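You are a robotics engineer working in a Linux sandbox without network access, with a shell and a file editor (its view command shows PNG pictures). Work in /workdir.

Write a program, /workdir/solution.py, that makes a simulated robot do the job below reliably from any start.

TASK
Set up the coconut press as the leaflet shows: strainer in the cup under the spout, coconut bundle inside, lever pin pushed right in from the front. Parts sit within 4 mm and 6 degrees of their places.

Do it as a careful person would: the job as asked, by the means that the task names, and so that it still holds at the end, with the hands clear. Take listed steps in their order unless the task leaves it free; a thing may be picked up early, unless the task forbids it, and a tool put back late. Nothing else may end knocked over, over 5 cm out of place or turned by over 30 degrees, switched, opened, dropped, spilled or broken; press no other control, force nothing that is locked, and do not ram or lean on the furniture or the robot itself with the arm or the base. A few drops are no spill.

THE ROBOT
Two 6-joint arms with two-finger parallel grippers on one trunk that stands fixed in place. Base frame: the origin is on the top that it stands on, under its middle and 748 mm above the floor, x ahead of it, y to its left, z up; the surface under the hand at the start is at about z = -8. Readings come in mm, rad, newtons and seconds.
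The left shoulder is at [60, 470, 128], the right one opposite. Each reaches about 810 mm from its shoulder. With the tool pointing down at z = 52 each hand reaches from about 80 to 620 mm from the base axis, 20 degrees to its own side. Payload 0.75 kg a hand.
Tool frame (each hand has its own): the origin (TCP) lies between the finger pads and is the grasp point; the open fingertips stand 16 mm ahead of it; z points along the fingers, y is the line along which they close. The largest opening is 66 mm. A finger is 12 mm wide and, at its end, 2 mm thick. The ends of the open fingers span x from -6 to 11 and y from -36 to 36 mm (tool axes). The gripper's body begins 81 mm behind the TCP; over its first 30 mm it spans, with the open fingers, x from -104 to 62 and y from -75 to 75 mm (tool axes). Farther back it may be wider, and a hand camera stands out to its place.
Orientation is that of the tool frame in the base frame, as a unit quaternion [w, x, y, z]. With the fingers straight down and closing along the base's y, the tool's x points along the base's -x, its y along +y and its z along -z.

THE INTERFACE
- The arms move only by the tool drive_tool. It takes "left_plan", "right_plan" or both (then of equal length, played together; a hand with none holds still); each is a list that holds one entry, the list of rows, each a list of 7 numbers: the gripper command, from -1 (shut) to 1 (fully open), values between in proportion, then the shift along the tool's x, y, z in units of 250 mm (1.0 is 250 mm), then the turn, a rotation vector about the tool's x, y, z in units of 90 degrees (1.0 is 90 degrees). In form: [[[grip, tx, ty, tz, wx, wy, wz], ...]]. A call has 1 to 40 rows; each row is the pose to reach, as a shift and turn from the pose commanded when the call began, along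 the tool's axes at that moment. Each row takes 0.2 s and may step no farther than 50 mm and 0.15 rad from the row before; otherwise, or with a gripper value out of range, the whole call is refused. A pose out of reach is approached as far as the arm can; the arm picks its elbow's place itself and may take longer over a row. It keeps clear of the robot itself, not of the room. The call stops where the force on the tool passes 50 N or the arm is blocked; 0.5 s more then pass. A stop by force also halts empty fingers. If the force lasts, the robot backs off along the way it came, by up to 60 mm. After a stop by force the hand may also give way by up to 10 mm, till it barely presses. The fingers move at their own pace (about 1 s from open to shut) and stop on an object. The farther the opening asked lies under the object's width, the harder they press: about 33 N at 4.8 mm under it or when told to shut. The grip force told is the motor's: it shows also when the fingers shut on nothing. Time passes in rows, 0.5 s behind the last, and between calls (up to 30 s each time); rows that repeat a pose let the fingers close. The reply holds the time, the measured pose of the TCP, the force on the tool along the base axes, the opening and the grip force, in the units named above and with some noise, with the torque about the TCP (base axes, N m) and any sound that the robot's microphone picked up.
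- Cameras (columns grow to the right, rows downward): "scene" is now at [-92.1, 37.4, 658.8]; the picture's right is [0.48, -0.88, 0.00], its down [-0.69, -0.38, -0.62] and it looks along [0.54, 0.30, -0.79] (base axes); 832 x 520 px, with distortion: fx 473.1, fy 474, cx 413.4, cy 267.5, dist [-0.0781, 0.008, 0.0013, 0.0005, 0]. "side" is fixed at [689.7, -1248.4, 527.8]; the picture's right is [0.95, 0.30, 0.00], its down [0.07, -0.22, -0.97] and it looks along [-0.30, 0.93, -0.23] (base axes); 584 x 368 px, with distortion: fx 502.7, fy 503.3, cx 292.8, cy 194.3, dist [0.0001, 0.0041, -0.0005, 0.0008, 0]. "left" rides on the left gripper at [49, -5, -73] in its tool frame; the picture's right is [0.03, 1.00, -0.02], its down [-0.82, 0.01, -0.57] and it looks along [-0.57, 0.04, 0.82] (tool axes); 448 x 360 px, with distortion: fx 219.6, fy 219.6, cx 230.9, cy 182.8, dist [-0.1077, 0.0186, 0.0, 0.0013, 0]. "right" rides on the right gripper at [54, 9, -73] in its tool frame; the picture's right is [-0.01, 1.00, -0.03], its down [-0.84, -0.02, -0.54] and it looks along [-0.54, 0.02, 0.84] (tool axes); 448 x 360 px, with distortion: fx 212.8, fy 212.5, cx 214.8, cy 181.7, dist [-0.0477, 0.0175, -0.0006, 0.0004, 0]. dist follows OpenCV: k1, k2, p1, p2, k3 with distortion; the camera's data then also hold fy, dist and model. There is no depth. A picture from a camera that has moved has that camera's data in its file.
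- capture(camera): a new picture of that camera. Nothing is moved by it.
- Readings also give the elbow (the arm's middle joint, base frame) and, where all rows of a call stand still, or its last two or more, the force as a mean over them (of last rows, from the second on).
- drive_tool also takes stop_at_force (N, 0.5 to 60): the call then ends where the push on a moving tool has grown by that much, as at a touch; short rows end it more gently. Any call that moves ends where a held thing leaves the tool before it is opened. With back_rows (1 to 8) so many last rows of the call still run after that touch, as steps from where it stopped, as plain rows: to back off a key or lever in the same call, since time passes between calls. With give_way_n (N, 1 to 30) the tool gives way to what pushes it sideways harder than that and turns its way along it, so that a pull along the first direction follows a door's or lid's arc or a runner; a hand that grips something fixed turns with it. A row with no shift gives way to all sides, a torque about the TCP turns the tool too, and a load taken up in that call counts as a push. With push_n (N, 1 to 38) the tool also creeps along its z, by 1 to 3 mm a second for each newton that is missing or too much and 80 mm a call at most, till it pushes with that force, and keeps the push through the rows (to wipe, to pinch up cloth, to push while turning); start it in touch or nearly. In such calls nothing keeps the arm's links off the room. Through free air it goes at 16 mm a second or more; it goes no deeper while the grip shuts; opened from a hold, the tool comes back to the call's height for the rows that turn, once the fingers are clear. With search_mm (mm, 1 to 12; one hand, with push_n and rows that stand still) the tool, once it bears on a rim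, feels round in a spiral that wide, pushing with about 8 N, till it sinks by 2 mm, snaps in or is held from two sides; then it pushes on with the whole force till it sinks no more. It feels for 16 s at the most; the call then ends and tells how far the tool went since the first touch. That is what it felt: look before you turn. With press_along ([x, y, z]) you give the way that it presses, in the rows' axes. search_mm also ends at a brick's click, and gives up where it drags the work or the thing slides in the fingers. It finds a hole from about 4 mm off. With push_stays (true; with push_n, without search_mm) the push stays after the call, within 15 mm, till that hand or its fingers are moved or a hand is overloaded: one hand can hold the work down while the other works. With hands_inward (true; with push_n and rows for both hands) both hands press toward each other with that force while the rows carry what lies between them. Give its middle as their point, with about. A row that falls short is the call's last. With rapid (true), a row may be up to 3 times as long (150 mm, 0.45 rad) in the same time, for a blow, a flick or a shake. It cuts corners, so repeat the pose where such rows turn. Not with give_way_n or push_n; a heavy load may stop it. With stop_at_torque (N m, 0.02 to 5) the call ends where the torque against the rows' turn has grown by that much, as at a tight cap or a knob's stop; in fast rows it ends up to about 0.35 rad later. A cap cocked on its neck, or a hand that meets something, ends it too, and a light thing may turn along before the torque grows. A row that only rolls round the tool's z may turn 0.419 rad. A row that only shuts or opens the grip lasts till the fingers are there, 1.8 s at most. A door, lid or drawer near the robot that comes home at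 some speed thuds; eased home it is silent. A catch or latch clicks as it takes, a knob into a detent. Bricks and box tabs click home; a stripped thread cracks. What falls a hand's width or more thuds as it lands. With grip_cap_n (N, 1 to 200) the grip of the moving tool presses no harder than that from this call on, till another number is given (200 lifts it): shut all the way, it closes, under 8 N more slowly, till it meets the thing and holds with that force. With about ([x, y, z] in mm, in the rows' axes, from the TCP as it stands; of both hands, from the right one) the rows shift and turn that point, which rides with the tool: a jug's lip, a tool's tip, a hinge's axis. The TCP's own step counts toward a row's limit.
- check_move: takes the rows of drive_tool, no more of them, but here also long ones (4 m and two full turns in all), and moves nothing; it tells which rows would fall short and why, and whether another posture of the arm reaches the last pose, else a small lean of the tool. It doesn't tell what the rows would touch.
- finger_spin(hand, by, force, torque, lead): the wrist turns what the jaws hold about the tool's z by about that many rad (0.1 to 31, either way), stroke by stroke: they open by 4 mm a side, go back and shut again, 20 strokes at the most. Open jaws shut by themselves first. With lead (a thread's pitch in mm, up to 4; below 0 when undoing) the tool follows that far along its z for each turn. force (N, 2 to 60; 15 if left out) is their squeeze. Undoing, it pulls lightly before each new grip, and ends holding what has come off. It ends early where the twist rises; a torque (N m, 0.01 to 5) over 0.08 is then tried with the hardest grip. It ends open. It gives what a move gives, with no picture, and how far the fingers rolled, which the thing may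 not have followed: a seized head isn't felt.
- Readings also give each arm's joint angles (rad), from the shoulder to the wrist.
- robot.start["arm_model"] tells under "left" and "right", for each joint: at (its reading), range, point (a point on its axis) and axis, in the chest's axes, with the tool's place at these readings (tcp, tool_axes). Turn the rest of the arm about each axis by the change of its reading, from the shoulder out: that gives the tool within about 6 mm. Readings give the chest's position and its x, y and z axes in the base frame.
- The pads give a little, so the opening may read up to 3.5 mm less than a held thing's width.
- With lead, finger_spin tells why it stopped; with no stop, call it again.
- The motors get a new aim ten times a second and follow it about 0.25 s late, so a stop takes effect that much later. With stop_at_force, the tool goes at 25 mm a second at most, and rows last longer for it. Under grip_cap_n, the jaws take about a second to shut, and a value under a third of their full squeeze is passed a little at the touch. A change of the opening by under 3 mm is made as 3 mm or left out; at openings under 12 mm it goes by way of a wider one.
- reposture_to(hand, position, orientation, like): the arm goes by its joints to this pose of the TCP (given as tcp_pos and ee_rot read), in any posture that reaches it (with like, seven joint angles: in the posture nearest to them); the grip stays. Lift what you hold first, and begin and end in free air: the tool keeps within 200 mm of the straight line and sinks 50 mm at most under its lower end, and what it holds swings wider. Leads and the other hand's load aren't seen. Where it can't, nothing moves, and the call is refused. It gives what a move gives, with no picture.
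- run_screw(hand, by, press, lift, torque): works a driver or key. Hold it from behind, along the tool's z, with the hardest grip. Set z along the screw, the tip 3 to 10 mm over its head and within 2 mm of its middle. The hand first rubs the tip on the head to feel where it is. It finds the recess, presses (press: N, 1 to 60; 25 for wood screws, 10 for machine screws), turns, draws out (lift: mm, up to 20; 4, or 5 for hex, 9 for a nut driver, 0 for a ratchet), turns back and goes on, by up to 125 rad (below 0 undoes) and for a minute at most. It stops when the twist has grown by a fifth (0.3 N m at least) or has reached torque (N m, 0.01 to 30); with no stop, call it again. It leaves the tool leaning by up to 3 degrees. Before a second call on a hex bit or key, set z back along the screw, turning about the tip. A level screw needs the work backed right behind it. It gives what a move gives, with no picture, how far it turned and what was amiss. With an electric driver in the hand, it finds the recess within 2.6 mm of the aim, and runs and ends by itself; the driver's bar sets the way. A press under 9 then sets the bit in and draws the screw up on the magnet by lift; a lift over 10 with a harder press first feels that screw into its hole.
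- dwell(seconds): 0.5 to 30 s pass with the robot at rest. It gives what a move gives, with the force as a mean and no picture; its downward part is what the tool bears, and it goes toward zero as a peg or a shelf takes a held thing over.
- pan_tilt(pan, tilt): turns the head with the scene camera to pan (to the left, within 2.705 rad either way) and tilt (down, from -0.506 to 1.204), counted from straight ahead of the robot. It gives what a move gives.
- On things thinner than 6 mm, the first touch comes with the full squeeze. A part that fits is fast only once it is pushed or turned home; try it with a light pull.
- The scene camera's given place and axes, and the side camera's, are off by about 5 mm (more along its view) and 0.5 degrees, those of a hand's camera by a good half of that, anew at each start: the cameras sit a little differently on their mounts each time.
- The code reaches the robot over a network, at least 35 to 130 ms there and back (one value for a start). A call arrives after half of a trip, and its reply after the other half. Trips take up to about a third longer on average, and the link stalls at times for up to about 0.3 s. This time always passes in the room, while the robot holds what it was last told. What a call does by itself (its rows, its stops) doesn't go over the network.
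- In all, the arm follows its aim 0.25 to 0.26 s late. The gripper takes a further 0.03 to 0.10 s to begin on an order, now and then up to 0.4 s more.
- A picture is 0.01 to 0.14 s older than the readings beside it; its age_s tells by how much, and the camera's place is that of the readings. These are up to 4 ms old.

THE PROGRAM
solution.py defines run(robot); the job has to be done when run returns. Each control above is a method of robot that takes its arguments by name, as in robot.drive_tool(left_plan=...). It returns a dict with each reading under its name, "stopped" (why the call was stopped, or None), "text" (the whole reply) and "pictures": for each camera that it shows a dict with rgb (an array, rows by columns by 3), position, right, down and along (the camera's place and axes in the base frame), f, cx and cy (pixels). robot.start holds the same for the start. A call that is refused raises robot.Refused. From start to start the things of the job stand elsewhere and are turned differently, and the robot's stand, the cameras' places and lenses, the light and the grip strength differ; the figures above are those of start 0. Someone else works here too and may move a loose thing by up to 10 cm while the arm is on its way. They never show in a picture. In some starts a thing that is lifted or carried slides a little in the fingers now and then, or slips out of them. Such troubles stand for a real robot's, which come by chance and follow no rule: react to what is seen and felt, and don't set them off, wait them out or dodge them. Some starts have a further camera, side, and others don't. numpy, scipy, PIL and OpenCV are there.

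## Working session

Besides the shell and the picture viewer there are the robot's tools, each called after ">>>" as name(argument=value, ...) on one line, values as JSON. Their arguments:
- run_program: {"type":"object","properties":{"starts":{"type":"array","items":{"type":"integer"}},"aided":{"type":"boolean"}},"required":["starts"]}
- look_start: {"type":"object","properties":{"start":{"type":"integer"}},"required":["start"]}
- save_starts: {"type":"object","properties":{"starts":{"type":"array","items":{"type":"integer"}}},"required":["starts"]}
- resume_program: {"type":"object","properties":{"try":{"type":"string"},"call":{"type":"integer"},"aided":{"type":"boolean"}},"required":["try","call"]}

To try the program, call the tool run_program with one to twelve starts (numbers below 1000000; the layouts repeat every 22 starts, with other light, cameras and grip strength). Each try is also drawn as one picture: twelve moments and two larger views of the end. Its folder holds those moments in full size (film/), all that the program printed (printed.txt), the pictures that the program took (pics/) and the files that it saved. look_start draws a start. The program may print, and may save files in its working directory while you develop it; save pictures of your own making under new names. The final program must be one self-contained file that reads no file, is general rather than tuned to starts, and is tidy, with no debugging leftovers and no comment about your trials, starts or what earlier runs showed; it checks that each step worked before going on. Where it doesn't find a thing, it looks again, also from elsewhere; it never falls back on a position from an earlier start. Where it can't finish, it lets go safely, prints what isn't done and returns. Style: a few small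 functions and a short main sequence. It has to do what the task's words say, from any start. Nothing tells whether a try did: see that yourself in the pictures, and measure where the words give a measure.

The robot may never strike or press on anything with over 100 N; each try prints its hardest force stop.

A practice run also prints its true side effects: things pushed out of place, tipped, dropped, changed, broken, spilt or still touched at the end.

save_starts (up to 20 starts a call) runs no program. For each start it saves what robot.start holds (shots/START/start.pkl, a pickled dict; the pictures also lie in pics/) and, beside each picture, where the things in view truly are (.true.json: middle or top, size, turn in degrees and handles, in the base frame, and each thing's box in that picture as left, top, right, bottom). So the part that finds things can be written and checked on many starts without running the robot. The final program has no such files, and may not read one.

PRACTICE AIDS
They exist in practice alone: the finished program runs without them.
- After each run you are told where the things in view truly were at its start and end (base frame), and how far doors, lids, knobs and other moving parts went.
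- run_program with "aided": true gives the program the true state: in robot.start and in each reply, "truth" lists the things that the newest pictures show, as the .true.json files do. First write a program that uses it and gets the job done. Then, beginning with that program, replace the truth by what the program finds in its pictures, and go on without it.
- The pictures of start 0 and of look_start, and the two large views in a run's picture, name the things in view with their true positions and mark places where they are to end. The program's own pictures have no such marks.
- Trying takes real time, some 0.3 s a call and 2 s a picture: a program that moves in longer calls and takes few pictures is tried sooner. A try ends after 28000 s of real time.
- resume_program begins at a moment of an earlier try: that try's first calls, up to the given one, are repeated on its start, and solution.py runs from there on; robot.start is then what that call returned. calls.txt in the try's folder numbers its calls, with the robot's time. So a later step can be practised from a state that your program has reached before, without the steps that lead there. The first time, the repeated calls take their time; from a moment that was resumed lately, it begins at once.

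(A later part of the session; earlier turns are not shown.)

```bash
cd /workdir && cat src/g_*.py src/h_*.py src/i_*.py
```

```text
# ---------------------------------------------------------------- moving a hand

class Setback(Exception):
    """A step has not gone as it should."""


class Hand:
    """One arm. Poses and joint angles are the calibrated ones, unless they are called told."""

    def __init__(self, rig, side):
        self.rig, self.side = rig, side
        self.aim = links(side, self.told_joints - sag(self.told_joints))[2]
        self.bias, self.extra_play = np.zeros(6), np.zeros(6)
        self.grip, self.tip_error = 1.0, np.eye(4)
        self.holds, self.load = None, None

    @property
    def told_joints(self):
        return np.degrees(np.delete(self.rig.reading[self.side + "_joint angles"], 2)) * JOINT_SIGNS[self.side]

    @property
    def width(self):
        return self.rig.reading[self.side + "_gripper_width"]

    @property
    def force(self):
        return np.array(self.rig.reading[self.side + "_wrist_force"])

    @property
    def offsets(self):
        return self.rig.calibration.errors(self.side)[1]

    @property
    def base(self):
        return shift(*self.rig.calibration.errors(self.side)[2])

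    @property
    def joints(self):
        return self.told_joints + self.offsets

    @property
    def aimed_joints(self):
        return joints_for(self.side, self.aim) + self.offsets

    @property
    def tool(self):
        return self.frames(self.joints)[2]

    @property
    def held(self):
        return self.load.at(self.tool @ self.load.pose)

    def frames(self, joints):
        upper, fore, tool = self.base @ links(self.side, joints)
        return upper, fore, tool @ self.tip_error

    def joints_at(self, tool):
        return joints_for(self.side, inv(self.base) @ tool @ inv(self.tip_error))

    def joints_near(self, tool):
        return np.clip(self.joints_at(tool), *JOINT_RANGE)

    def between(self, waypoints, pace):
        """Joint angles along the waypoints, so close that the tool goes about `pace` mm from each to the next."""
        steps = []
        for start, end in itertools.pairwise(waypoints):
            tools = [links(self.side, joints)[2] for joints in np.linspace(start, end, 5)]
            moves = np.array([step_between(*pair) for pair in itertools.pairwise(tools)])
            count = int(4 * max(norm(moves[:, :3], axis=1).max(), 4.5 * norm(moves[:, 3:], axis=1).max()) / pace) + 1
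            steps += list(np.linspace(start, end, count + 1)[1:])
        return steps

    def send(self, poses, **options):
        rows = [[self.grip, *(step_between(self.aim, pose) / np.repeat([250, 90], 3)).tolist()] for pose in poses]
        try:
            reply = self.rig.reading = self.rig.robot.drive_tool(**{self.side + "_plan": [rows]}, **options)
        except self.rig.robot.Refused as refusal:
            raise Setback(f"a move of the {self.side} arm was refused: {refusal}") from refusal
        self.aim = poses[-1]
        if reply["stopped"] or "out of reach" in reply["text"]:
            self.aim, self.bias = links(self.side, self.told_joints)[2], np.zeros(6)
            raise Setback(f"the {self.side} arm was stopped: {reply['stopped'] or 'out of reach'}")

    def drive(self, aims, pace):
        poses = [links(self.side, joints - self.offsets)[2] for joints in self.between([self.aimed_joints, *aims], pace)]
        poses += poses[-1:]
        for first in range(0, len(poses), 24):
            self.send(poses[first:first + 24])

    def follow(self, waypoints, pace=30.0):
        """Goes through joint angles, allowing for sag and friction."""
        way = np.clip(waypoints[-1] - [self.joints, *waypoints][-2], -1, 1)
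        aims = [joints - sag(joints) + self.bias for joints in waypoints]
        self.drive([*aims[:-1], aims[-1] + way * play(waypoints[-1])], pace)

    def nudge(self, tool):
        """One step to a near pose; from how the joints follow, it learns the middle and width of their play."""
        before, wanted = self.joints, self.joints_at(tool)
        slack = np.maximum(play(wanted) + self.extra_play, 0.03)
        aim = wanted + slack * np.clip((wanted - before) / 0.1, -1, 1)
        self.drive([aim - sag(wanted) + self.bias], 8)
        trail, way = aim - self.joints, np.sign((self.joints - before).round(2))
        surprise = trail - np.where(way, way * slack, np.clip(trail, -slack, slack))
        self.bias = np.clip(self.bias + 0.4 * surprise, -1, 1)
        self.extra_play = np.clip(self.extra_play + 0.1 * surprise * np.where(way, way, np.sign(trail)), -0.25, 0.25)

    def settle(self, tool, way, within, point=PAD):
        """Nudges the tool until a point that rides with it lies on its line along `way`."""
        for _ in range(8):
            aside = np.cross(carry(tool, point) - carry(self.tool, point), way)
            if norm(aside) < within and (abs(step_between(tool, self.tool)) < within * np.repeat([4, 1], 3)).all():
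                break
            self.nudge(tool)

    def creep(self, tool, way, stride=4.0, force=24.0):
        """Feels along the line that ends at `tool`; returns how far short it is held up."""
        left, learnt = [(tool - self.tool)[:3, 3] @ way], []
        while left[-1] > 0.7:
            learnt.append((self.bias, self.extra_play))
            self.nudge(shift(*-way * max(left[-1] - stride, 0)) @ tool)
            left.append((tool - self.tool)[:3, 3] @ way)
            patience = 1 if -self.force @ way > force else 4
            if len(left) > patience and left[-1 - patience] - left[-1] < 1.5:
                self.bias, self.extra_play = learnt[-4:][0]
                break
        return left[-1]

    def open(self, width=66.0):
        self.grip = float(min(width, 66) / 33 - 1)
        self.send([self.aim] * 2)

    def shut(self, force):
        self.grip = -1.0
        self.send([self.aim] * 8, grip_cap_n=force)


# ---------------------------------------------------------------- ways that keep clear

def fill(block, spacing):
    spans = [np.linspace(a, b, int((b - a) / spacing) + 2) for a, b in zip(block.hull.min(0), block.hull.max(0))]
    return list(itertools.product(*spans))


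FINGER_POINTS = np.vstack([FINGER.hull, FINGER.edges(None, 8)[0]])
PALM_POINTS = np.vstack([fill(block, 20) for block in PALM])
FIXTURES = [Thing([solid]) for solid in (rod(54, -10, 45), rod(38, 0, 700, turn(y=-9.7)),
                                         *[box((-150, 168), (y - 107, y + 107), (-10, 8)) for y in (470, -470)],
                                         *[rod(100, 0, 150, shift(60, y)) for y in (470, -470)])]
AREA = np.array([[-60, -380], [710, 660]])


def finger_points(width):
    one = FINGER_POINTS + [0, width / 2, 0]
    return np.vstack([one, one * [1, -1, 1]])


def least_gap(points, radii, obstacles, gap=40):
    for obstacle in obstacles:
        low, high = obstacle.hull.min(0), obstacle.hull.max(0)
        near = np.maximum(low - points, points - high).max(1) - radii < gap
        if near.any():
            gap = min(gap, (obstacle.distance(points[near]) - radii[near]).min())
    return gap


def clearance(hand, joints, width, obstacles, load=None):
    """The least gap between the arm, with what it carries, and the obstacles."""
    frames = hand.frames(joints)
    groups = [(carry(frames[2], np.vstack([finger_points(width), *([load.wires[::2]] if load else [])])), 0),
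              (carry(frames[2], PALM_POINTS), 5)]
    groups += [(carry(frames[k], np.linspace(low, high, 8)[:, None] * UP), radius + 5) for k, radius, low, high in ARM[1:]]
    points = np.vstack([group for group, _ in groups])
    radii = np.concatenate([np.full(len(group), radius) for group, radius in groups])
    return least_gap(points, radii, obstacles, min(40, (points[:, 2] - radii)[radii > 0].min() - hand.rig.table))


class Route:
    """Ways for a hand to a pose. A way bends at four points, each at a height, drawn inward and swung aside (mm)."""

    def __init__(self, hand, tool):
        self.hand, self.obstacles = hand, hand.rig.obstacles()
        self.direct = np.linspace(hand.joints, hand.joints_near(tool), 4)
        self.poses = [hand.frames(joints)[2] for joints in self.direct]
        self.ends = [(self.poses[k][:3, 3], self.gap(self.direct[k])) for k in (0, -1)]
        self.lowest = 115
        if hand.load:
            self.relief = Relief(self.obstacles, hand.rig.table, AREA)
            self.lowest = hand.tool[2, 3] - hand.held.hull[:, 2].min() + hand.rig.top_of_loose_parts() + 15

    def gap(self, joints):
        return clearance(self.hand, joints, self.hand.width, self.obstacles, self.hand.load)

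    def waypoints(self, way):
        bends = []
        for pose, (height, inward, aside) in zip(self.poses, way):
            toward = unit((SHOULDERS[self.hand.side] - pose[:3, 3]) * [1, 1, 0])
            moved = shift(*inward * toward + (max(height, self.lowest) - pose[2, 3]) * UP) @ pose
            bends.append(self.hand.joints_near(moved) + np.eye(6)[0] * aside / 7)
        return [self.direct[0], *bends, self.direct[-1]]

    def exposure(self, tools):
        """The way's length; it counts for more where the load is high up or over something."""
        rates = np.full(len(tools), 0.2)
        for k, tool in enumerate(tools if self.hand.load else []):
            points = carry(tool, self.hand.load.wires[::4])
            fall = points[:, 2].min() / 100
            rates[k] += 0.3 * fall + (1 + fall) * self.relief.under(points + 12 * unit(points - points.mean(0))).any()
        return norm(np.diff(np.array(tools)[:, :3, 3], axis=0), axis=1) @ rates[1:]

    def cost(self, way, enough):
        """The cost of a way, reckoned only until it is `enough`, and how much too close it comes to things."""
        steps = [self.direct[0], *self.hand.between(self.waypoints(way), 20)]
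        tools = [self.hand.frames(joints)[2] for joints in steps]
        exposure, shortfall = self.exposure(tools), 0
        for k in RANDOM.permutation(len(steps)):
            if exposure + 200 * shortfall >= enough:
                break
            wanted = min(22, *[gap - 2 + 0.1 * norm(tools[k][:3, 3] - place) for place, gap in self.ends])
            shortfall = max(shortfall, wanted - self.gap(steps[k]))
        return exposure + 200 * shortfall, shortfall

    def best(self):
        least, best = (np.inf, np.inf), None
        top = max(self.lowest, *[place[2] + 10 for place, _ in self.ends])
        for rise, *inward in sorted(itertools.product(range(0, 290, 35), (0, 70, 140), (0, 70, 140)), key=sum):
            way = np.c_[np.full(4, top + rise), np.linspace(*inward, 4), np.zeros(4)]
            if least[1] > 0 and (cost := self.cost(way, least[0])) < least:
                least, best = cost, way
        for _ in range(250):
            change = RANDOM.normal(size=(4, 3)) * RANDOM.choice([25, 80]) * (RANDOM.random((4, 1)) < 0.4)
            way = best + change * [[1, 0.2, 0.2], [1, 1, 1], [1, 1, 1], [1, 1, 1]]
            if change.any() and (self.hand.load or least[1] > 0) and (cost := self.cost(way, least[0]))[0] < least[0]:
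                least, best = cost, way
        if least[1] > 12:
            raise Setback(f"no free way for the {self.hand.side} arm")
        return self.waypoints(best)[1:]


def travel(hand, tool):
    hand.follow(Route(hand, tool).best(), 22 if hand.load else 30)


def tightness(room):
    return np.inf if room < -3.5 else 12 / (max(room, 1) + 1) + 6 * max(1 - room, 0)


def effort(hand, tool, width, obstacles, approach, margin=0.0):
    """How awkward it is to come to this pose from `approach` away, for things in the way and for the joints."""
    postures = [hand.joints_at(shift(*approach * share) @ tool) for share in (0, 0.5, 1)]
    spare = min(((joints - JOINT_RANGE) * [[1], [-1]]).min() for joints in postures)
    strain, crowding = tightness(spare - margin) / 2 + (postures[0][5] / 150) ** 2 + (postures[0][3] / 60) ** 2, 0
    for joints in postures:
        if np.isfinite(strain + crowding):
            crowding = max(crowding, tightness(clearance(hand, joints, width, obstacles) - margin))
    return strain + crowding


# ---------------------------------------------------------------- what stands where

# x, y, z, yaw, pitch and roll of the tool for the first look round, and for resting out of the way.
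LOOKOUTS = {"left": [(470, 500, 265, -25, -10, 0), (300, 530, 260, -60, 0, 25), (230, 400, 260, -100, -20, -15),
                     (190, 280, 260, 40, 0, 0), (190, 190, 280, -10, 30, -20), (330, 130, 305, -10, 0, 0),
                     (430, 260, 300, -100, -5, 10), (340, 340, 270, -30, -20, 0)],
            "right": [(410, -200, 290, 60, -5, 0), (400, -140, 305, 110, 15, -20), (290, -90, 305, 15, 0, 20),
                      (170, -130, 280, 100, -20, 0), (180, -150, 270, 30, 25, -10), (260, -250, 265, 50, 0, 0)]}
RESTS = {"left": (240, 640, 290, 40), "right": (270, -500, 300, 0)}
SURE = 0.33


def tool_pose(x, y, z, *angles):
    return shift(x, y, z) @ pointing(*angles)


class Rig:
    """The robot, and what it knows of the things before it."""

    def __init__(self, robot):
        self.robot, self.reading, self.calibration = robot, robot.start, Calibration()
        self.hands = {side: Hand(self, side) for side in SHOULDERS}
        self.things, self.last_seen, self.table_tints, self.failed_grasps = {}, {}, {}, []

    @property
    def size(self):
        return self.things["press"].size

    @property
    def table(self):
        return self.calibration.table

    def mounted(self):
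        """The press and the parts that are on it."""
        return ["press"] + [name for name in PARTS if name in self.things and self.things[name].hull[:, 2].min() > self.table + 12]

    def top_of_loose_parts(self):
        return max([self.table] + [thing.hull[:, 2].max() for thing in self.others("leaflet", "bottle", *self.mounted())])

    def lose(self, name):
        self.last_seen[name] = self.things.pop(name)

    def others(self, *names):
        return [thing for name, thing in self.things.items() if name not in names]

    def obstacles(self, *names):
        return FIXTURES + self.others(*names)

    def look(self, camera):
        own = self.hands.get(camera)
        view = View(camera, self.robot.capture(camera=camera)["pictures"][camera], own and own.told_joints)
        view.pose = self.calibration.correct(view)
        view.arms = [(hand, hand.told_joints, hand.width) for hand in self.hands.values()]
        self.mask(view)
        return view

    def mask(self, view):
        view.robot_solids = []
        for hand, joints, width in view.arms:
            frames = hand.frames(joints + hand.offsets)
            view.robot_solids += fingers(frames[2], width) + ([] if hand.side == view.camera else arm_solids(frames))

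    def gaze(self, place):
        """A picture by the head's camera."""
        tilt = np.arctan2(660 - place[2], np.hypot(place[0] + 110, place[1]))
        self.reading = self.robot.pan_tilt(pan=float(np.arctan2(place[1], place[0] + 110)), tilt=float(min(tilt, 1.2)))
        return self.look("scene")

    def resting(self, hand):
        return norm(hand.tool[:3, 3] - RESTS[hand.side][:3]) < 50 and not hand.holds

    def rest(self, but=None):
        for side, hand in self.hands.items():
            if hand is not but and not self.resting(hand):
                travel(hand, tool_pose(*RESTS[side]))

    def sweep(self, views, area=AREA):
        return Sweep(views, self.table_tints, Relief(self.obstacles(), self.table, area))


def look_round(rig):
    views = []
    for side, hand in rig.hands.items():
        for lookout in LOOKOUTS[side]:
            travel(hand, tool_pose(*lookout))
            views.append(rig.look(side))
        rig.rest()
    return views + [rig.gaze((290, 250, 0)), rig.gaze((230, 0, 0))]


def calibrate(rig, views):
    for view in views:
        rig.calibration.add(view)
    if rig.calibration.solve((30, 20, 10, 6, 4, 3, 2, 1.5, 1.2, 1, 0.7, 0.6, 0.6)) > 0.7:
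        raise Setback("the pictures don't agree")
    for side, hand in rig.hands.items():
        own = [view for view in views if view.camera == side]
        errors = []
        for view in own:
            tool, view.robot_solids = hand.frames(view.joints + hand.offsets)[2], []
            tips = fit(Thing(fingers(np.eye(4), 66, FINGERTIP), tool), [view], (1, 1, 1))[0]
            errors.append(carry(inv(tool), tips.place))
        hand.tip_error = hand.tip_error @ shift(*np.median(errors, 0))
    top = np.c_[RANDOM.uniform((100, -200), (500, 550), (2000, 2)), np.full(2000, rig.table)]
    for view in views:
        rig.mask(view)
    for camera in Calibration.FIRST:
        colours = [view.sample(view.project(top[view.sees(top)])[0][None])[0] for view in views if view.camera == camera]
        rig.table_tints[camera] = np.median(tint_of(np.vstack(colours)), 0)


def find_leaflet(rig):
    """A wedge round the points that lie in the largest slanted plane."""
    points = rig.calibration.points[rig.calibration.points[:, 2] > 15]
    triples = points[RANDOM.integers(len(points), size=(300, 3))]
    normals = unit(np.cross(triples[:, 1] - triples[:, 0], triples[:, 2] - triples[:, 0]))
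    within = (abs(normals @ points.T - (normals * triples[:, 0]).sum(1)[:, None]) < 3) & normals.any(1)[:, None]
    points = points[within[within.sum(1).argmax()]]
    points = points[norm(points - np.median(points, 0), axis=1) < 330]
    normal = np.linalg.svd(points - points.mean(0), full_matrices=False)[2][2]
    normal *= np.sign(normal[2])
    pose = shift(*points.mean(0)) @ turn(z=heading(-normal))
    across = carry(inv(pose), points)[:, 1]
    sides = min(across.min() - 15, across.max() - 425), max(across.max() + 15, across.min() + 425)
    foot, top = np.array([0, 285]) + rig.table - pose[2, 3]
    lean = normal[2] / norm(normal[:2])
    return Thing([Block([(x, y, z) for x, z in ((foot * lean, foot), (top * lean, top), (top * lean + 50, foot)) for y in sides])], pose)


def confirm(rig, name, views, guesses, spread):
    """The best of some guesses once they are fitted to the pictures, if these bear it out."""
    fitted = [Guess(*fit(guess.thing, views, spread, rig.others(name)), guess.likeness) for guess in guesses]
    return max((guess for guess in fitted if guess.support > SURE and guess.likeness > 0.08), key=lambda guess: guess.merit, default=None)


def find_standing(rig, name, sweep, sizes):
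    guesses = sorted((guess for size in sizes for guess in sweep.standing(name, size)), key=lambda guess: -guess.merit)
    if found := confirm(rig, name, sweep.views, guesses[:4], (3, 3, 1.5, 0, 0, 2, 0.015 * (len(sizes) > 1))):
        rig.things[name] = found.thing
        sweep.relief.add(found.thing)


def survey(rig):
    views = look_round(rig)
    calibrate(rig, views)
    sweep = rig.sweep(views)
    find_standing(rig, "press", sweep, (0.93, 0.97, 1.01, 1.05))
    if "press" not in rig.things:
        raise Setback("the press is not to be seen")
    rig.things["leaflet"] = find_leaflet(rig)
    sweep.relief.add(rig.things["leaflet"])
    for name in PARTS:
        find_standing(rig, name, sweep, [rig.size])
    find_standing(rig, "bottle", sweep, [1.0])


def look_at(rig, place, count=4):
    """Pictures of a place from several sides, by the nearer hand and by the head."""
    hand = min(rig.hands.values(), key=lambda hand: norm(place - SHOULDERS[hand.side]))
    rig.rest(but=hand)
    stands = [shift(*place) @ pointing(yaw, pitch) @ shift(40, 0, -distance)
              for yaw, pitch, distance in itertools.product(range(0, 360, 30), (-15, 0, 15), (170, 230, 290))]
    stands = [tool for tool in stands if np.isfinite(effort(hand, tool, 66, rig.obstacles(), 10 * UP, 15))]
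    views, visited = [], [place + 300 * UP]
    for _ in stands[:count]:
        travel(hand, max(stands, key=lambda tool: norm(visited - tool[:3, 3], axis=1).min() - 0.5 * norm(tool[:3, 3] - place)))
        hand.open()
        visited.append(hand.tool[:3, 3])
        views.append(rig.look(hand.side))
    return views + [rig.gaze(place)]


def check_press(rig, views, but=None, focus=None):
    """Measures the press anew, most exactly round `focus`; what is on it and beside it goes along."""
    group = [name for name in rig.mounted() if name != but]
    others = rig.others(*group)
    whole = Thing([rig.things[name] for name in group])
    whole, support = track(whole, views, (1.5, 1.5, 1, 0, 0, 0.3), others, rig.things["press"].pose)
    if focus is not None:
        whole = fit(whole, views, (0.9, 0.9, 0.4), others, shift(*focus), 42)[0]
    if support > 0.7 * SURE:
        for name, thing in list(rig.things.items()):
            if whole.distance(thing.hull).min() < 40:
                pose = whole.pose @ thing.pose
                pose[2, 3] = pose[2, 3] if name in group + [but] else thing.place[2]
                rig.things[name] = thing.at(pose)


def search(rig, name):
    """Looks for a part round where it was last seen, or else all over the table."""
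    last = rig.last_seen.pop(name, None)
    if last:
        middle = last.hull.mean(0)[:2] if name != "lever" else carry(last.frame, [70, 0, 0])[:2]
        views = look_at(rig, np.r_[middle, min(last.place[2], 70)])
        check_press(rig, views)
        sweep = rig.sweep(views, np.clip([middle - 260, middle + 260], *AREA))
    else:
        rig.rest()
        sweep = rig.sweep(look_round(rig))
    found = confirm(rig, name, sweep.views, sweep.standing(name, rig.size), (3, 3, 1.5, 0, 0, 2))
    if not found or found.merit < 0.75 or name == "lever":
        guesses = sweep.tumbled(name, rig.size, heading(last.pose[:, 0]) if last else -90)
        other = confirm(rig, name, sweep.views, guesses + [Guess(last, 0, 0.25)] * bool(last), (3, 3, 3, 5, 5, 5))
        found = other if other and (not found or other.merit > found.merit + 0.08) else found
    if not found:
        raise Setback(f"the {name} is not to be seen")
    rig.things[name] = found.thing
```

```bash
cd /workdir && cat src/j_*.py src/k_*.py
```

```text
# ---------------------------------------------------------------- how each part is taken and where it goes

class Part(NamedTuple):
    host: str        # what it goes onto
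    seat: tuple      # its origin from the host's, in the press's axes
    depth: float     # how far it travels between first touch and release
    pinch: tuple     # where the pads take it
    width: float     # its thickness there
    slack: float     # how much wider the fingers open to let it go
    force: float     # the grip that it bears (N)


PARTS = {"cup": Part("press", (-98.3, 0, 22), 6, (0, 0, 37), 58, 10, 12),
         "strainer": Part("cup", (0, 0, 36), 12, (0, 0, 20), 59, 10, 12),
         "pan": Part("press", (0, 0, 92), 7, (0, 44.8, 16), 2.5, 10, 40),
         "disc": Part("pan", (0, 0, 4), 7, (0, 0, 10), 58, 5, 20),
         "sleeve": Part("disc", (0, 0, 0), 12, (0, 31.5, 62), 2.2, 10, 40),
         "bundle": Part("sleeve", (0, 0, 12), 19, (0, 0, 27), 53, 8, 4),
         "plunger": Part("sleeve", (0, 0, 51.5), 23, (0, 0, 41), 32, 10, 25),
         "lever": Part("press", (-89.7, 0, 218), 29, (97, 0, 0), 22, 10, 40),
         "pin": Part("press", (100.3, -30.8, 218), 45, (-2, 0, 0), 21, 14, 40)}
ROUND = ("cup", "strainer", "disc", "sleeve", "bundle", "plunger")
SPINS = [turn(z=angle) for angle in range(0, 360, 15)]
BUNDLE_FALL = 44.5
BETWEEN_ARMS = np.array([220, 10, 0])


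class Goal(NamedTuple):
    pose: np.ndarray   # where the part is let go
    way: np.ndarray    # the direction from which it comes
    depth: float
    on_press: bool


class Move(NamedTuple):
    effort: float
    hand: Hand = None
    twist: np.ndarray = None   # the part as the fingers hold it, from the part as it lies
    grip: np.ndarray = None    # the tool, from the part as the fingers hold it
    goal: Goal = None
    spin: np.ndarray = None    # the part at its goal, from the goal


def symmetries(thing, name):
    """The changes of a part's pose after which it fits the same."""
    if name in ("lever", "pin"):
        return [turn(x=angle) for angle in range(0, 360, 15 if name == "pin" else 180)]
    if name in ("disc", "sleeve") and tilt_of(thing.pose) > 60:
        return SPINS + [shift(z=thing.solids[0].high * thing.size) @ turn(x=180) @ spin for spin in SPINS]
    return SPINS if name in ROUND else SPINS[:1]


def seat_of(rig, name):
    part, press = PARTS[name], rig.things["press"]
    seat = shift(*rig.things[part.host].place - press.place) @ press.pose @ shift(*np.multiply(part.seat, rig.size))
    return seat @ turn(z=90) if name == "pin" else seat


def goal_of(rig, name):
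    seat = seat_of(rig, name)
    way = -seat[:3, 0] if name == "pin" else UP
    return Goal(shift(z=BUNDLE_FALL * rig.size * (name == "bundle")) @ seat, way, PARTS[name].depth * rig.size, True)


def lead_of(rig, name):
    """The point of a part that first meets what it goes into."""
    return np.multiply({"lever": (190, 0, -14), "pin": (58, 0, 0)}.get(name, (0, 0, 0)), rig.size)


def entered(rig, name):
    """Whether a part lies on the line along which it goes in."""
    goal = goal_of(rig, name)
    return norm(np.cross(rig.things[name].place - goal.pose[:3, 3], goal.way)) < 12


def seated(rig, name):
    if name not in rig.things or PARTS[name].host not in rig.things:
        return False
    off = inv(seat_of(rig, name)) @ rig.things[name].pose
    slant = tilt_of(off) if name in ROUND else norm(turn_of(off)) if name != "pin" else 0
    leeway = 3 if name == "bundle" else 1
    return norm(off[:3, 3]) < 3.8 * leeway and slant < 4.5 * leeway


def opening(rig, name, slack=14):
    return min(66, PARTS[name].width * rig.size + slack)


def grips(rig, name, square):
    """Ways to take a part: the drawback, the tool's pose from the part's, and how the closing fingers move the part.

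    Beside something the fingers may lean, stand aside or take it higher; leaning, they don't hold it `square`.
    """
    pinch = np.array(PARTS[name].pinch)
    holds = [(0, shift(*pinch * [1, side, 1] * rig.size)) for side in {1, -1 if pinch[1] else 1}]
    pitches, dodges = (0, 12, -12, 24, -24, 35, -35, 45, -45), [(0, 0, 0)]
    if name == "pan":
        holds = [(0, spin @ hold) for _, hold in holds for spin in SPINS if (spin @ hold)[0, 3] > -35]
    elif name == "lever":
        holds = [(abs(x) / 10 + abs(roll) / 20, shift(x) @ holds[0][1] @ turn(x=roll)) for x in (0, -24, 24, 48) for roll in (0, 90)]
        pitches, dodges = pitches[:5], dodges + [(0, 3, 7)] + ([] if square else [(7, 3, 8), (14, 2, 7), (21, 1, 5)])
    elif name == "pin":
        holds += [] if square else [(0.5, holds[0][1] @ turn(z=180))]
        pitches, dodges = (25, 15, 35) if square else pitches, dodges + [(0, 3, 2), (0, 5, 4)]
    dodges = {(lean * side, aside * side, higher) for lean, aside, higher in dodges for side in (1, -1)}
    return sorted(((drawback + ((pitch - pitches[0]) / 17) ** 2 + (lean / 10) ** 2 + higher / 4,
                    hold @ shift(z=higher) @ pointing(0, pitch, lean) @ shift(*-PAD), shift(y=-aside))
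                   for (drawback, hold), pitch, (lean, aside, higher) in itertools.product(holds, pitches, dodges)),
                  key=lambda way: way[0])


def delivery(rig, name, thing, hand, grip, goal):
    """The effort of bringing a part to its goal with this grip, and the easiest of its like poses there."""
    width, obstacles, approach = opening(rig, name, 2), rig.obstacles(name), (goal.depth + 25) * goal.way
    return min(((effort(hand, goal.pose @ spin @ grip, width, obstacles, approach), spin)
                for spin in symmetries(thing.at(goal.pose), name)), key=lambda choice: choice[0])


def plan(rig, name, thing, goal):
    """The easiest move of a part to a goal."""
    best, width = Move(np.inf), opening(rig, name)
    for (drawback, grip, slide), hand in itertools.product(grips(rig, name, goal.on_press), rig.hands.values()):
        giving, given = 0, None
        for twist in (spin @ slide for spin in symmetries(thing, name)):
            tool = thing.pose @ twist @ grip
            too_low = carry(tool, finger_points(width))[:, 2].min() < thing.hull[:, 2].min()
            if tool[2, 2] < -0.45 and not too_low and drawback + giving + 1 < best.effort:
                total = drawback + effort(hand, tool, width, rig.obstacles(name), -50 * tool[:3, 2])
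                total += 6 * sum(other is hand and norm(step_between(tool, failed)) < 22 for other, failed in rig.failed_grasps)
                if total < best.effort:
                    giving, given = (giving, given) if giving else delivery(rig, name, thing, hand, grip, goal)
                    best = min(best, Move(total + giving, hand, twist, grip, goal, given), key=lambda move: move.effort)
    return best


def free_spots(rig, name, near):
    """Goals on the table with room round them, the nearest first."""
    thing = Thing(SHAPES[name], size=rig.size)
    places = np.array(list(itertools.product(range(100, 460, 20), range(-120, 560, 20), [rig.table - thing.hull[:, 2].min()])))
    offered = [1000 * UP]
    for place in places[np.argsort(norm(places - near, axis=1))]:
        for yaw in ([0] if name in ROUND else [0, 90, 45, -90]) if norm(offered - place, axis=1).min() > 50 else []:
            pose = shift(*place) @ turn(z=yaw - 90 * (name != "pin"))
            if least_gap(carry(pose, thing.wires), np.zeros(len(thing.wires)), rig.obstacles(name)) > 28:
                offered.append(place)
                yield Goal(pose, UP, 2, False)


def next_move(rig, name):
    """The move to the part's seat if that is easy, else to a spot on the table from which it is."""
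    thing, seat = rig.things[name], goal_of(rig, name)
    best = plan(rig, name, thing, seat)
    for patience, spot in zip(range(12, 60, 4), free_spots(rig, name, BETWEEN_ARMS)):
        if best.effort < patience:
            break
        move = plan(rig, name, thing, spot)
        if move.effort + 5 < best.effort:
            move = move._replace(effort=move.effort + plan(rig, name, thing.at(spot.pose), seat).effort + 3)
            best = min(best, move, key=lambda move: move.effort)
    if not best.hand:
        rig.lose(name)
        raise Setback(f"the {name} can't be taken as it lies")
    return best


# ---------------------------------------------------------------- the job

PECKS = {None: [(0, 0), (0, 0), (1.4, 0), (-1.4, 0), (0, 1.4), (0, -1.4)], "lever": [(0, 0), (1, 0), (-1, 0), (2, 0), (-2, 0)]}
LAST_PUSH = {"lever": (-4, 0.5), "pin": (-2, 3.5)}  # from where to where, along the part, it is pushed home


def freedom(name, spread):
    """One picture doesn't tell how far off the uneven bundle is, nor how the lever is rolled."""
    return np.multiply(spread, {"bundle": (1, 1, 0, 0, 0.4, 0), "lever": (1.5, 1, 1, 0, 1, 1)}.get(name, 1))


def check_part(rig, name, view, spread):
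    """Measures a part that should lie where it is known to."""
    thing, support = track(rig.things[name], [view], freedom(name, spread) * [1, 1, 1, 1, 1, name not in ROUND], rig.others(name))
    if support < SURE * (0.7 if name == "bundle" else 1):
        rig.lose(name)
        raise Setback(f"the {name} is not where it should be")
    rig.things[name] = thing


def withdraw(hand, width):
    hand.open(width)
    back = -hand.tool[:3, 2]
    hand.creep(shift(*25 * back) @ hand.tool, back, 9)
    hand.follow([hand.joints_near(shift(*15 * back) @ hand.tool)])
    hand.open()


def let_go(rig, hand):
    name = hand.holds
    rig.things[name], hand.holds, hand.load = hand.held, None, None
    withdraw(hand, opening(rig, name, PARTS[name].slack))


def check_load(rig, hand):
    """Measures how the part lies in the fingers; returns the picture."""
    name, view = hand.holds, rig.look(hand.side)
    slope, roll = (heading(hand.load.pose[::2, 0]), 6) if name == "pin" else (0, 1.5)
    pivot = hand.tool @ shift(*PAD) @ turn(y=-slope)
    held, support = track(hand.held, [view], freedom(name, (2, 0.5, 2, roll, 4, 1.5)), rig.others(), pivot)
    if support < 0.6 * SURE or hand.width < 0.4 * PARTS[name].width:
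        let_go(rig, hand)
        rig.lose(name)
        raise Setback(f"the {name} is not in the fingers")
    hand.load = held.at(inv(hand.tool) @ held.pose)
    view.robot_solids.append(held)
    return view


def check_mouth(rig, name, view):
    goal = goal_of(rig, name)
    check_press(rig, [view], focus=carry(goal.pose, lead_of(rig, name)) + goal.depth * goal.way)


def reach_round(rig, name, move):
    """Brings the open fingers round a part, looking twice on the way."""
    def grasp():
        return rig.things[name].pose @ move.twist @ move.grip

    hand = move.hand
    rig.failed_grasps.append((hand, grasp()))
    travel(hand, grasp() @ shift(z=-50))
    hand.open()
    check_part(rig, name, rig.look(hand.side), (2.5, 2.5, 1.2, 0, 0, 1.5))
    hand.open(opening(rig, name))
    hand.follow([hand.joints_near(grasp() @ shift(z=-25))], 12)
    hand.settle(grasp() @ shift(z=-25), grasp()[:3, 2], 0.8)
    check_part(rig, name, rig.look(hand.side), (1, 1, 0.5, 0, 0, 0.5))
    if hand.creep(grasp(), grasp()[:3, 2], 6) > 3:
        withdraw(hand, opening(rig, name))
        rig.lose(name)
        raise Setback(f"the fingers don't get round the {name}")
    rig.failed_grasps.pop()


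def take(rig, name, move):
    hand = move.hand
    rig.rest(but=hand)
    if name == "lever" and move.goal.on_press:  # it will hide the cheeks, so these are sighted first
        travel(hand, shift(z=move.goal.depth + 12) @ move.goal.pose @ move.spin @ move.grip)
        check_mouth(rig, name, rig.look(hand.side))
    reach_round(rig, name, move)
    way_out = goal_of(rig, name).way if entered(rig, name) else UP
    thing = rig.things.pop(name)
    hand.holds, hand.load = name, thing.at(inv(hand.tool) @ thing.pose @ move.twist)
    hand.shut(PARTS[name].force)
    hand.follow([hand.joints_near(shift(*45 * way_out) @ hand.tool)], 10)


class Insertion:
    """Brings the part that a hand holds along the last stretch to its goal."""

    def __init__(self, hand, goal, spin):
        self.rig, self.hand, self.name, self.goal, self.spin = hand.rig, hand, hand.holds, goal, spin
        self.lead = lead_of(self.rig, self.name)
        self.short, self.home = LAST_PUSH.get(self.name, (0, 0)) if goal.on_press else (0, 0)

    def pose(self, back, aside=(0, 0)):
        sideways, way = self.goal.pose[:3, 1], self.goal.way
        return shift(*back * way + np.array(aside) @ [sideways, np.cross(sideways, way)]) @ self.goal.pose @ shift(self.short) @ self.spin

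    def tool(self, back, aside=(0, 0)):
        return self.pose(back, aside) @ inv(self.hand.load.pose)

    def sight(self):
        """Measures the part and, unless it hides it, its place."""
        view = check_load(self.rig, self.hand)
        if self.goal.on_press and self.name != "lever":
            check_mouth(self.rig, self.name, view)
            self.goal = goal_of(self.rig, self.name)

    def lag(self, back):
        return (carry(self.hand.held.pose, self.lead) - carry(self.pose(back), self.lead)) @ self.goal.way

    def ease_in(self, aside):
        """Whether the part goes in; one that is held up may give way in the fingers, so it is looked at too."""
        self.sight()
        self.hand.settle(self.tool(self.goal.depth + 4, aside), self.goal.way, 0.45, carry(self.hand.load.pose, self.lead))
        for back in (self.goal.depth - 9, 0) if self.short else (0,):
            left = self.hand.creep(self.tool(back, aside), -self.goal.way)
            check_load(self.rig, self.hand)
            if self.goal.on_press and (left > 3.2 or self.lag(back) > 4.5):
                return False
        if self.short:
            along = self.goal.pose[:3, 0]
            self.hand.creep(shift(*(self.home - self.short) * along) @ self.tool(0, aside), along, 3, force=36)
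        return True

    def run(self):
        """Where the part is held up, it is tried again a little to the side."""
        travel(self.hand, self.tool(self.goal.depth + 25))
        self.sight()
        self.hand.settle(self.tool(self.goal.depth + 12), self.goal.way, 1.3)
        for aside in PECKS.get(self.name, PECKS[None]):
            if self.ease_in(aside):
                return
            self.hand.creep(shift(*-self.goal.way * self.lag(self.goal.depth + 8)) @ self.hand.tool, self.goal.way, 9)
        raise Setback(f"the {self.name} is held up short of its place")


def fits_in_hand(rig, hand, goal):
    """The effort of bringing what the hand holds to a goal, and the easiest of its like poses there."""
    if goal.on_press and hand.holds == "lever" and hand.width > abs(hand.load.pose[1, 1:3]).round() @ (22, 28) * rig.size + 0.7:
        return np.inf, None
    return delivery(rig, hand.holds, hand.load, hand, inv(hand.load.pose), goal)


def put(rig, hand, goal):
    name = hand.holds
    check_load(rig, hand)
    awkward, spin = fits_in_hand(rig, hand, goal)
    if np.isinf(awkward):
        raise Setback(f"the {name} can't be brought in as it is held")
    Insertion(hand, goal, spin).run()
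    let_go(rig, hand)
    view = rig.look(hand.side)
    if goal.on_press:
        check_seat(rig, name, view)
    else:
        rig.things[name] = rig.things[name].at(goal.pose)
        check_part(rig, name, view, (2.5, 2.5, 0, 0, 0, 1.5))


def check_seat(rig, name, view):
    """Measures a part that was just put in, and what it went onto."""
    if name == "bundle":
        rig.things[name] = rig.things[name].at(seat_of(rig, name))
    check_press(rig, [view], but=name)
    if PARTS[name].host in ("pan", "sleeve"):
        check_part(rig, PARTS[name].host, view, (1, 1, 0, 0, 0, 0.5))
    check_part(rig, name, view, (2, 1, 1, 15, 1, 1) if name == "pin" else (1.5, 1.5, 1.5, 1.5, 1.5, 1.5))
    if seated(rig, name) and name not in ("bundle", "lever", "pin"):
        thing = rig.things[name]
        rig.things[name] = thing.at(shift(*thing.place[:2], seat_of(rig, name)[2, 3]) @ turn(z=heading(thing.pose[:, 0])))
        check_part(rig, name, view, (1, 1, 0, 0, 0, 0.5))


def set_down(rig, hand):
    """Puts what the hand holds onto a free spot of the table."""
    for spot in itertools.islice(free_spots(rig, hand.holds, hand.held.place), 60):
        if fits_in_hand(rig, hand, spot)[0] < 6:
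            return put(rig, hand, spot)
    raise Setback(f"there is no room to put the {hand.holds} down")


def advance(rig, name):
    """One step toward getting a part into its place."""
    if hand := next((hand for hand in rig.hands.values() if hand.holds), None):
        goal = goal_of(rig, name)
        if hand.holds == name and np.isfinite(fits_in_hand(rig, hand, goal)[0]):
            put(rig, hand, goal)
        else:
            set_down(rig, hand)
    elif name not in rig.things:
        search(rig, name)
    else:
        move = next_move(rig, name)
        take(rig, name, move)
        put(rig, move.hand, goal_of(rig, name) if move.goal.on_press else move.goal)


def persist(step, done, tries):
    """Repeats a step until it is done."""
    for _ in range(tries):
        if not done():
            try:
                step()
            except Setback as setback:
                print("Setback:", setback)
    return done()


def clear_hands(rig):
    for hand in rig.hands.values():
        if hand.holds:
            set_down(rig, hand)
    rig.rest()


def run(robot):
    rig = Rig(robot)
    if persist(lambda: survey(rig), lambda: "press" in rig.things, 3):
        for name in PARTS:
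            if not persist(lambda: advance(rig, name), lambda: seated(rig, name), 12):
                break
    persist(lambda: clear_hands(rig), lambda: all(rig.resting(hand) for hand in rig.hands.values()), 3)
    if undone := [name for name in PARTS if not seated(rig, name)]:
        print("Not done: these parts are not in their places:", ", ".join(undone))
```

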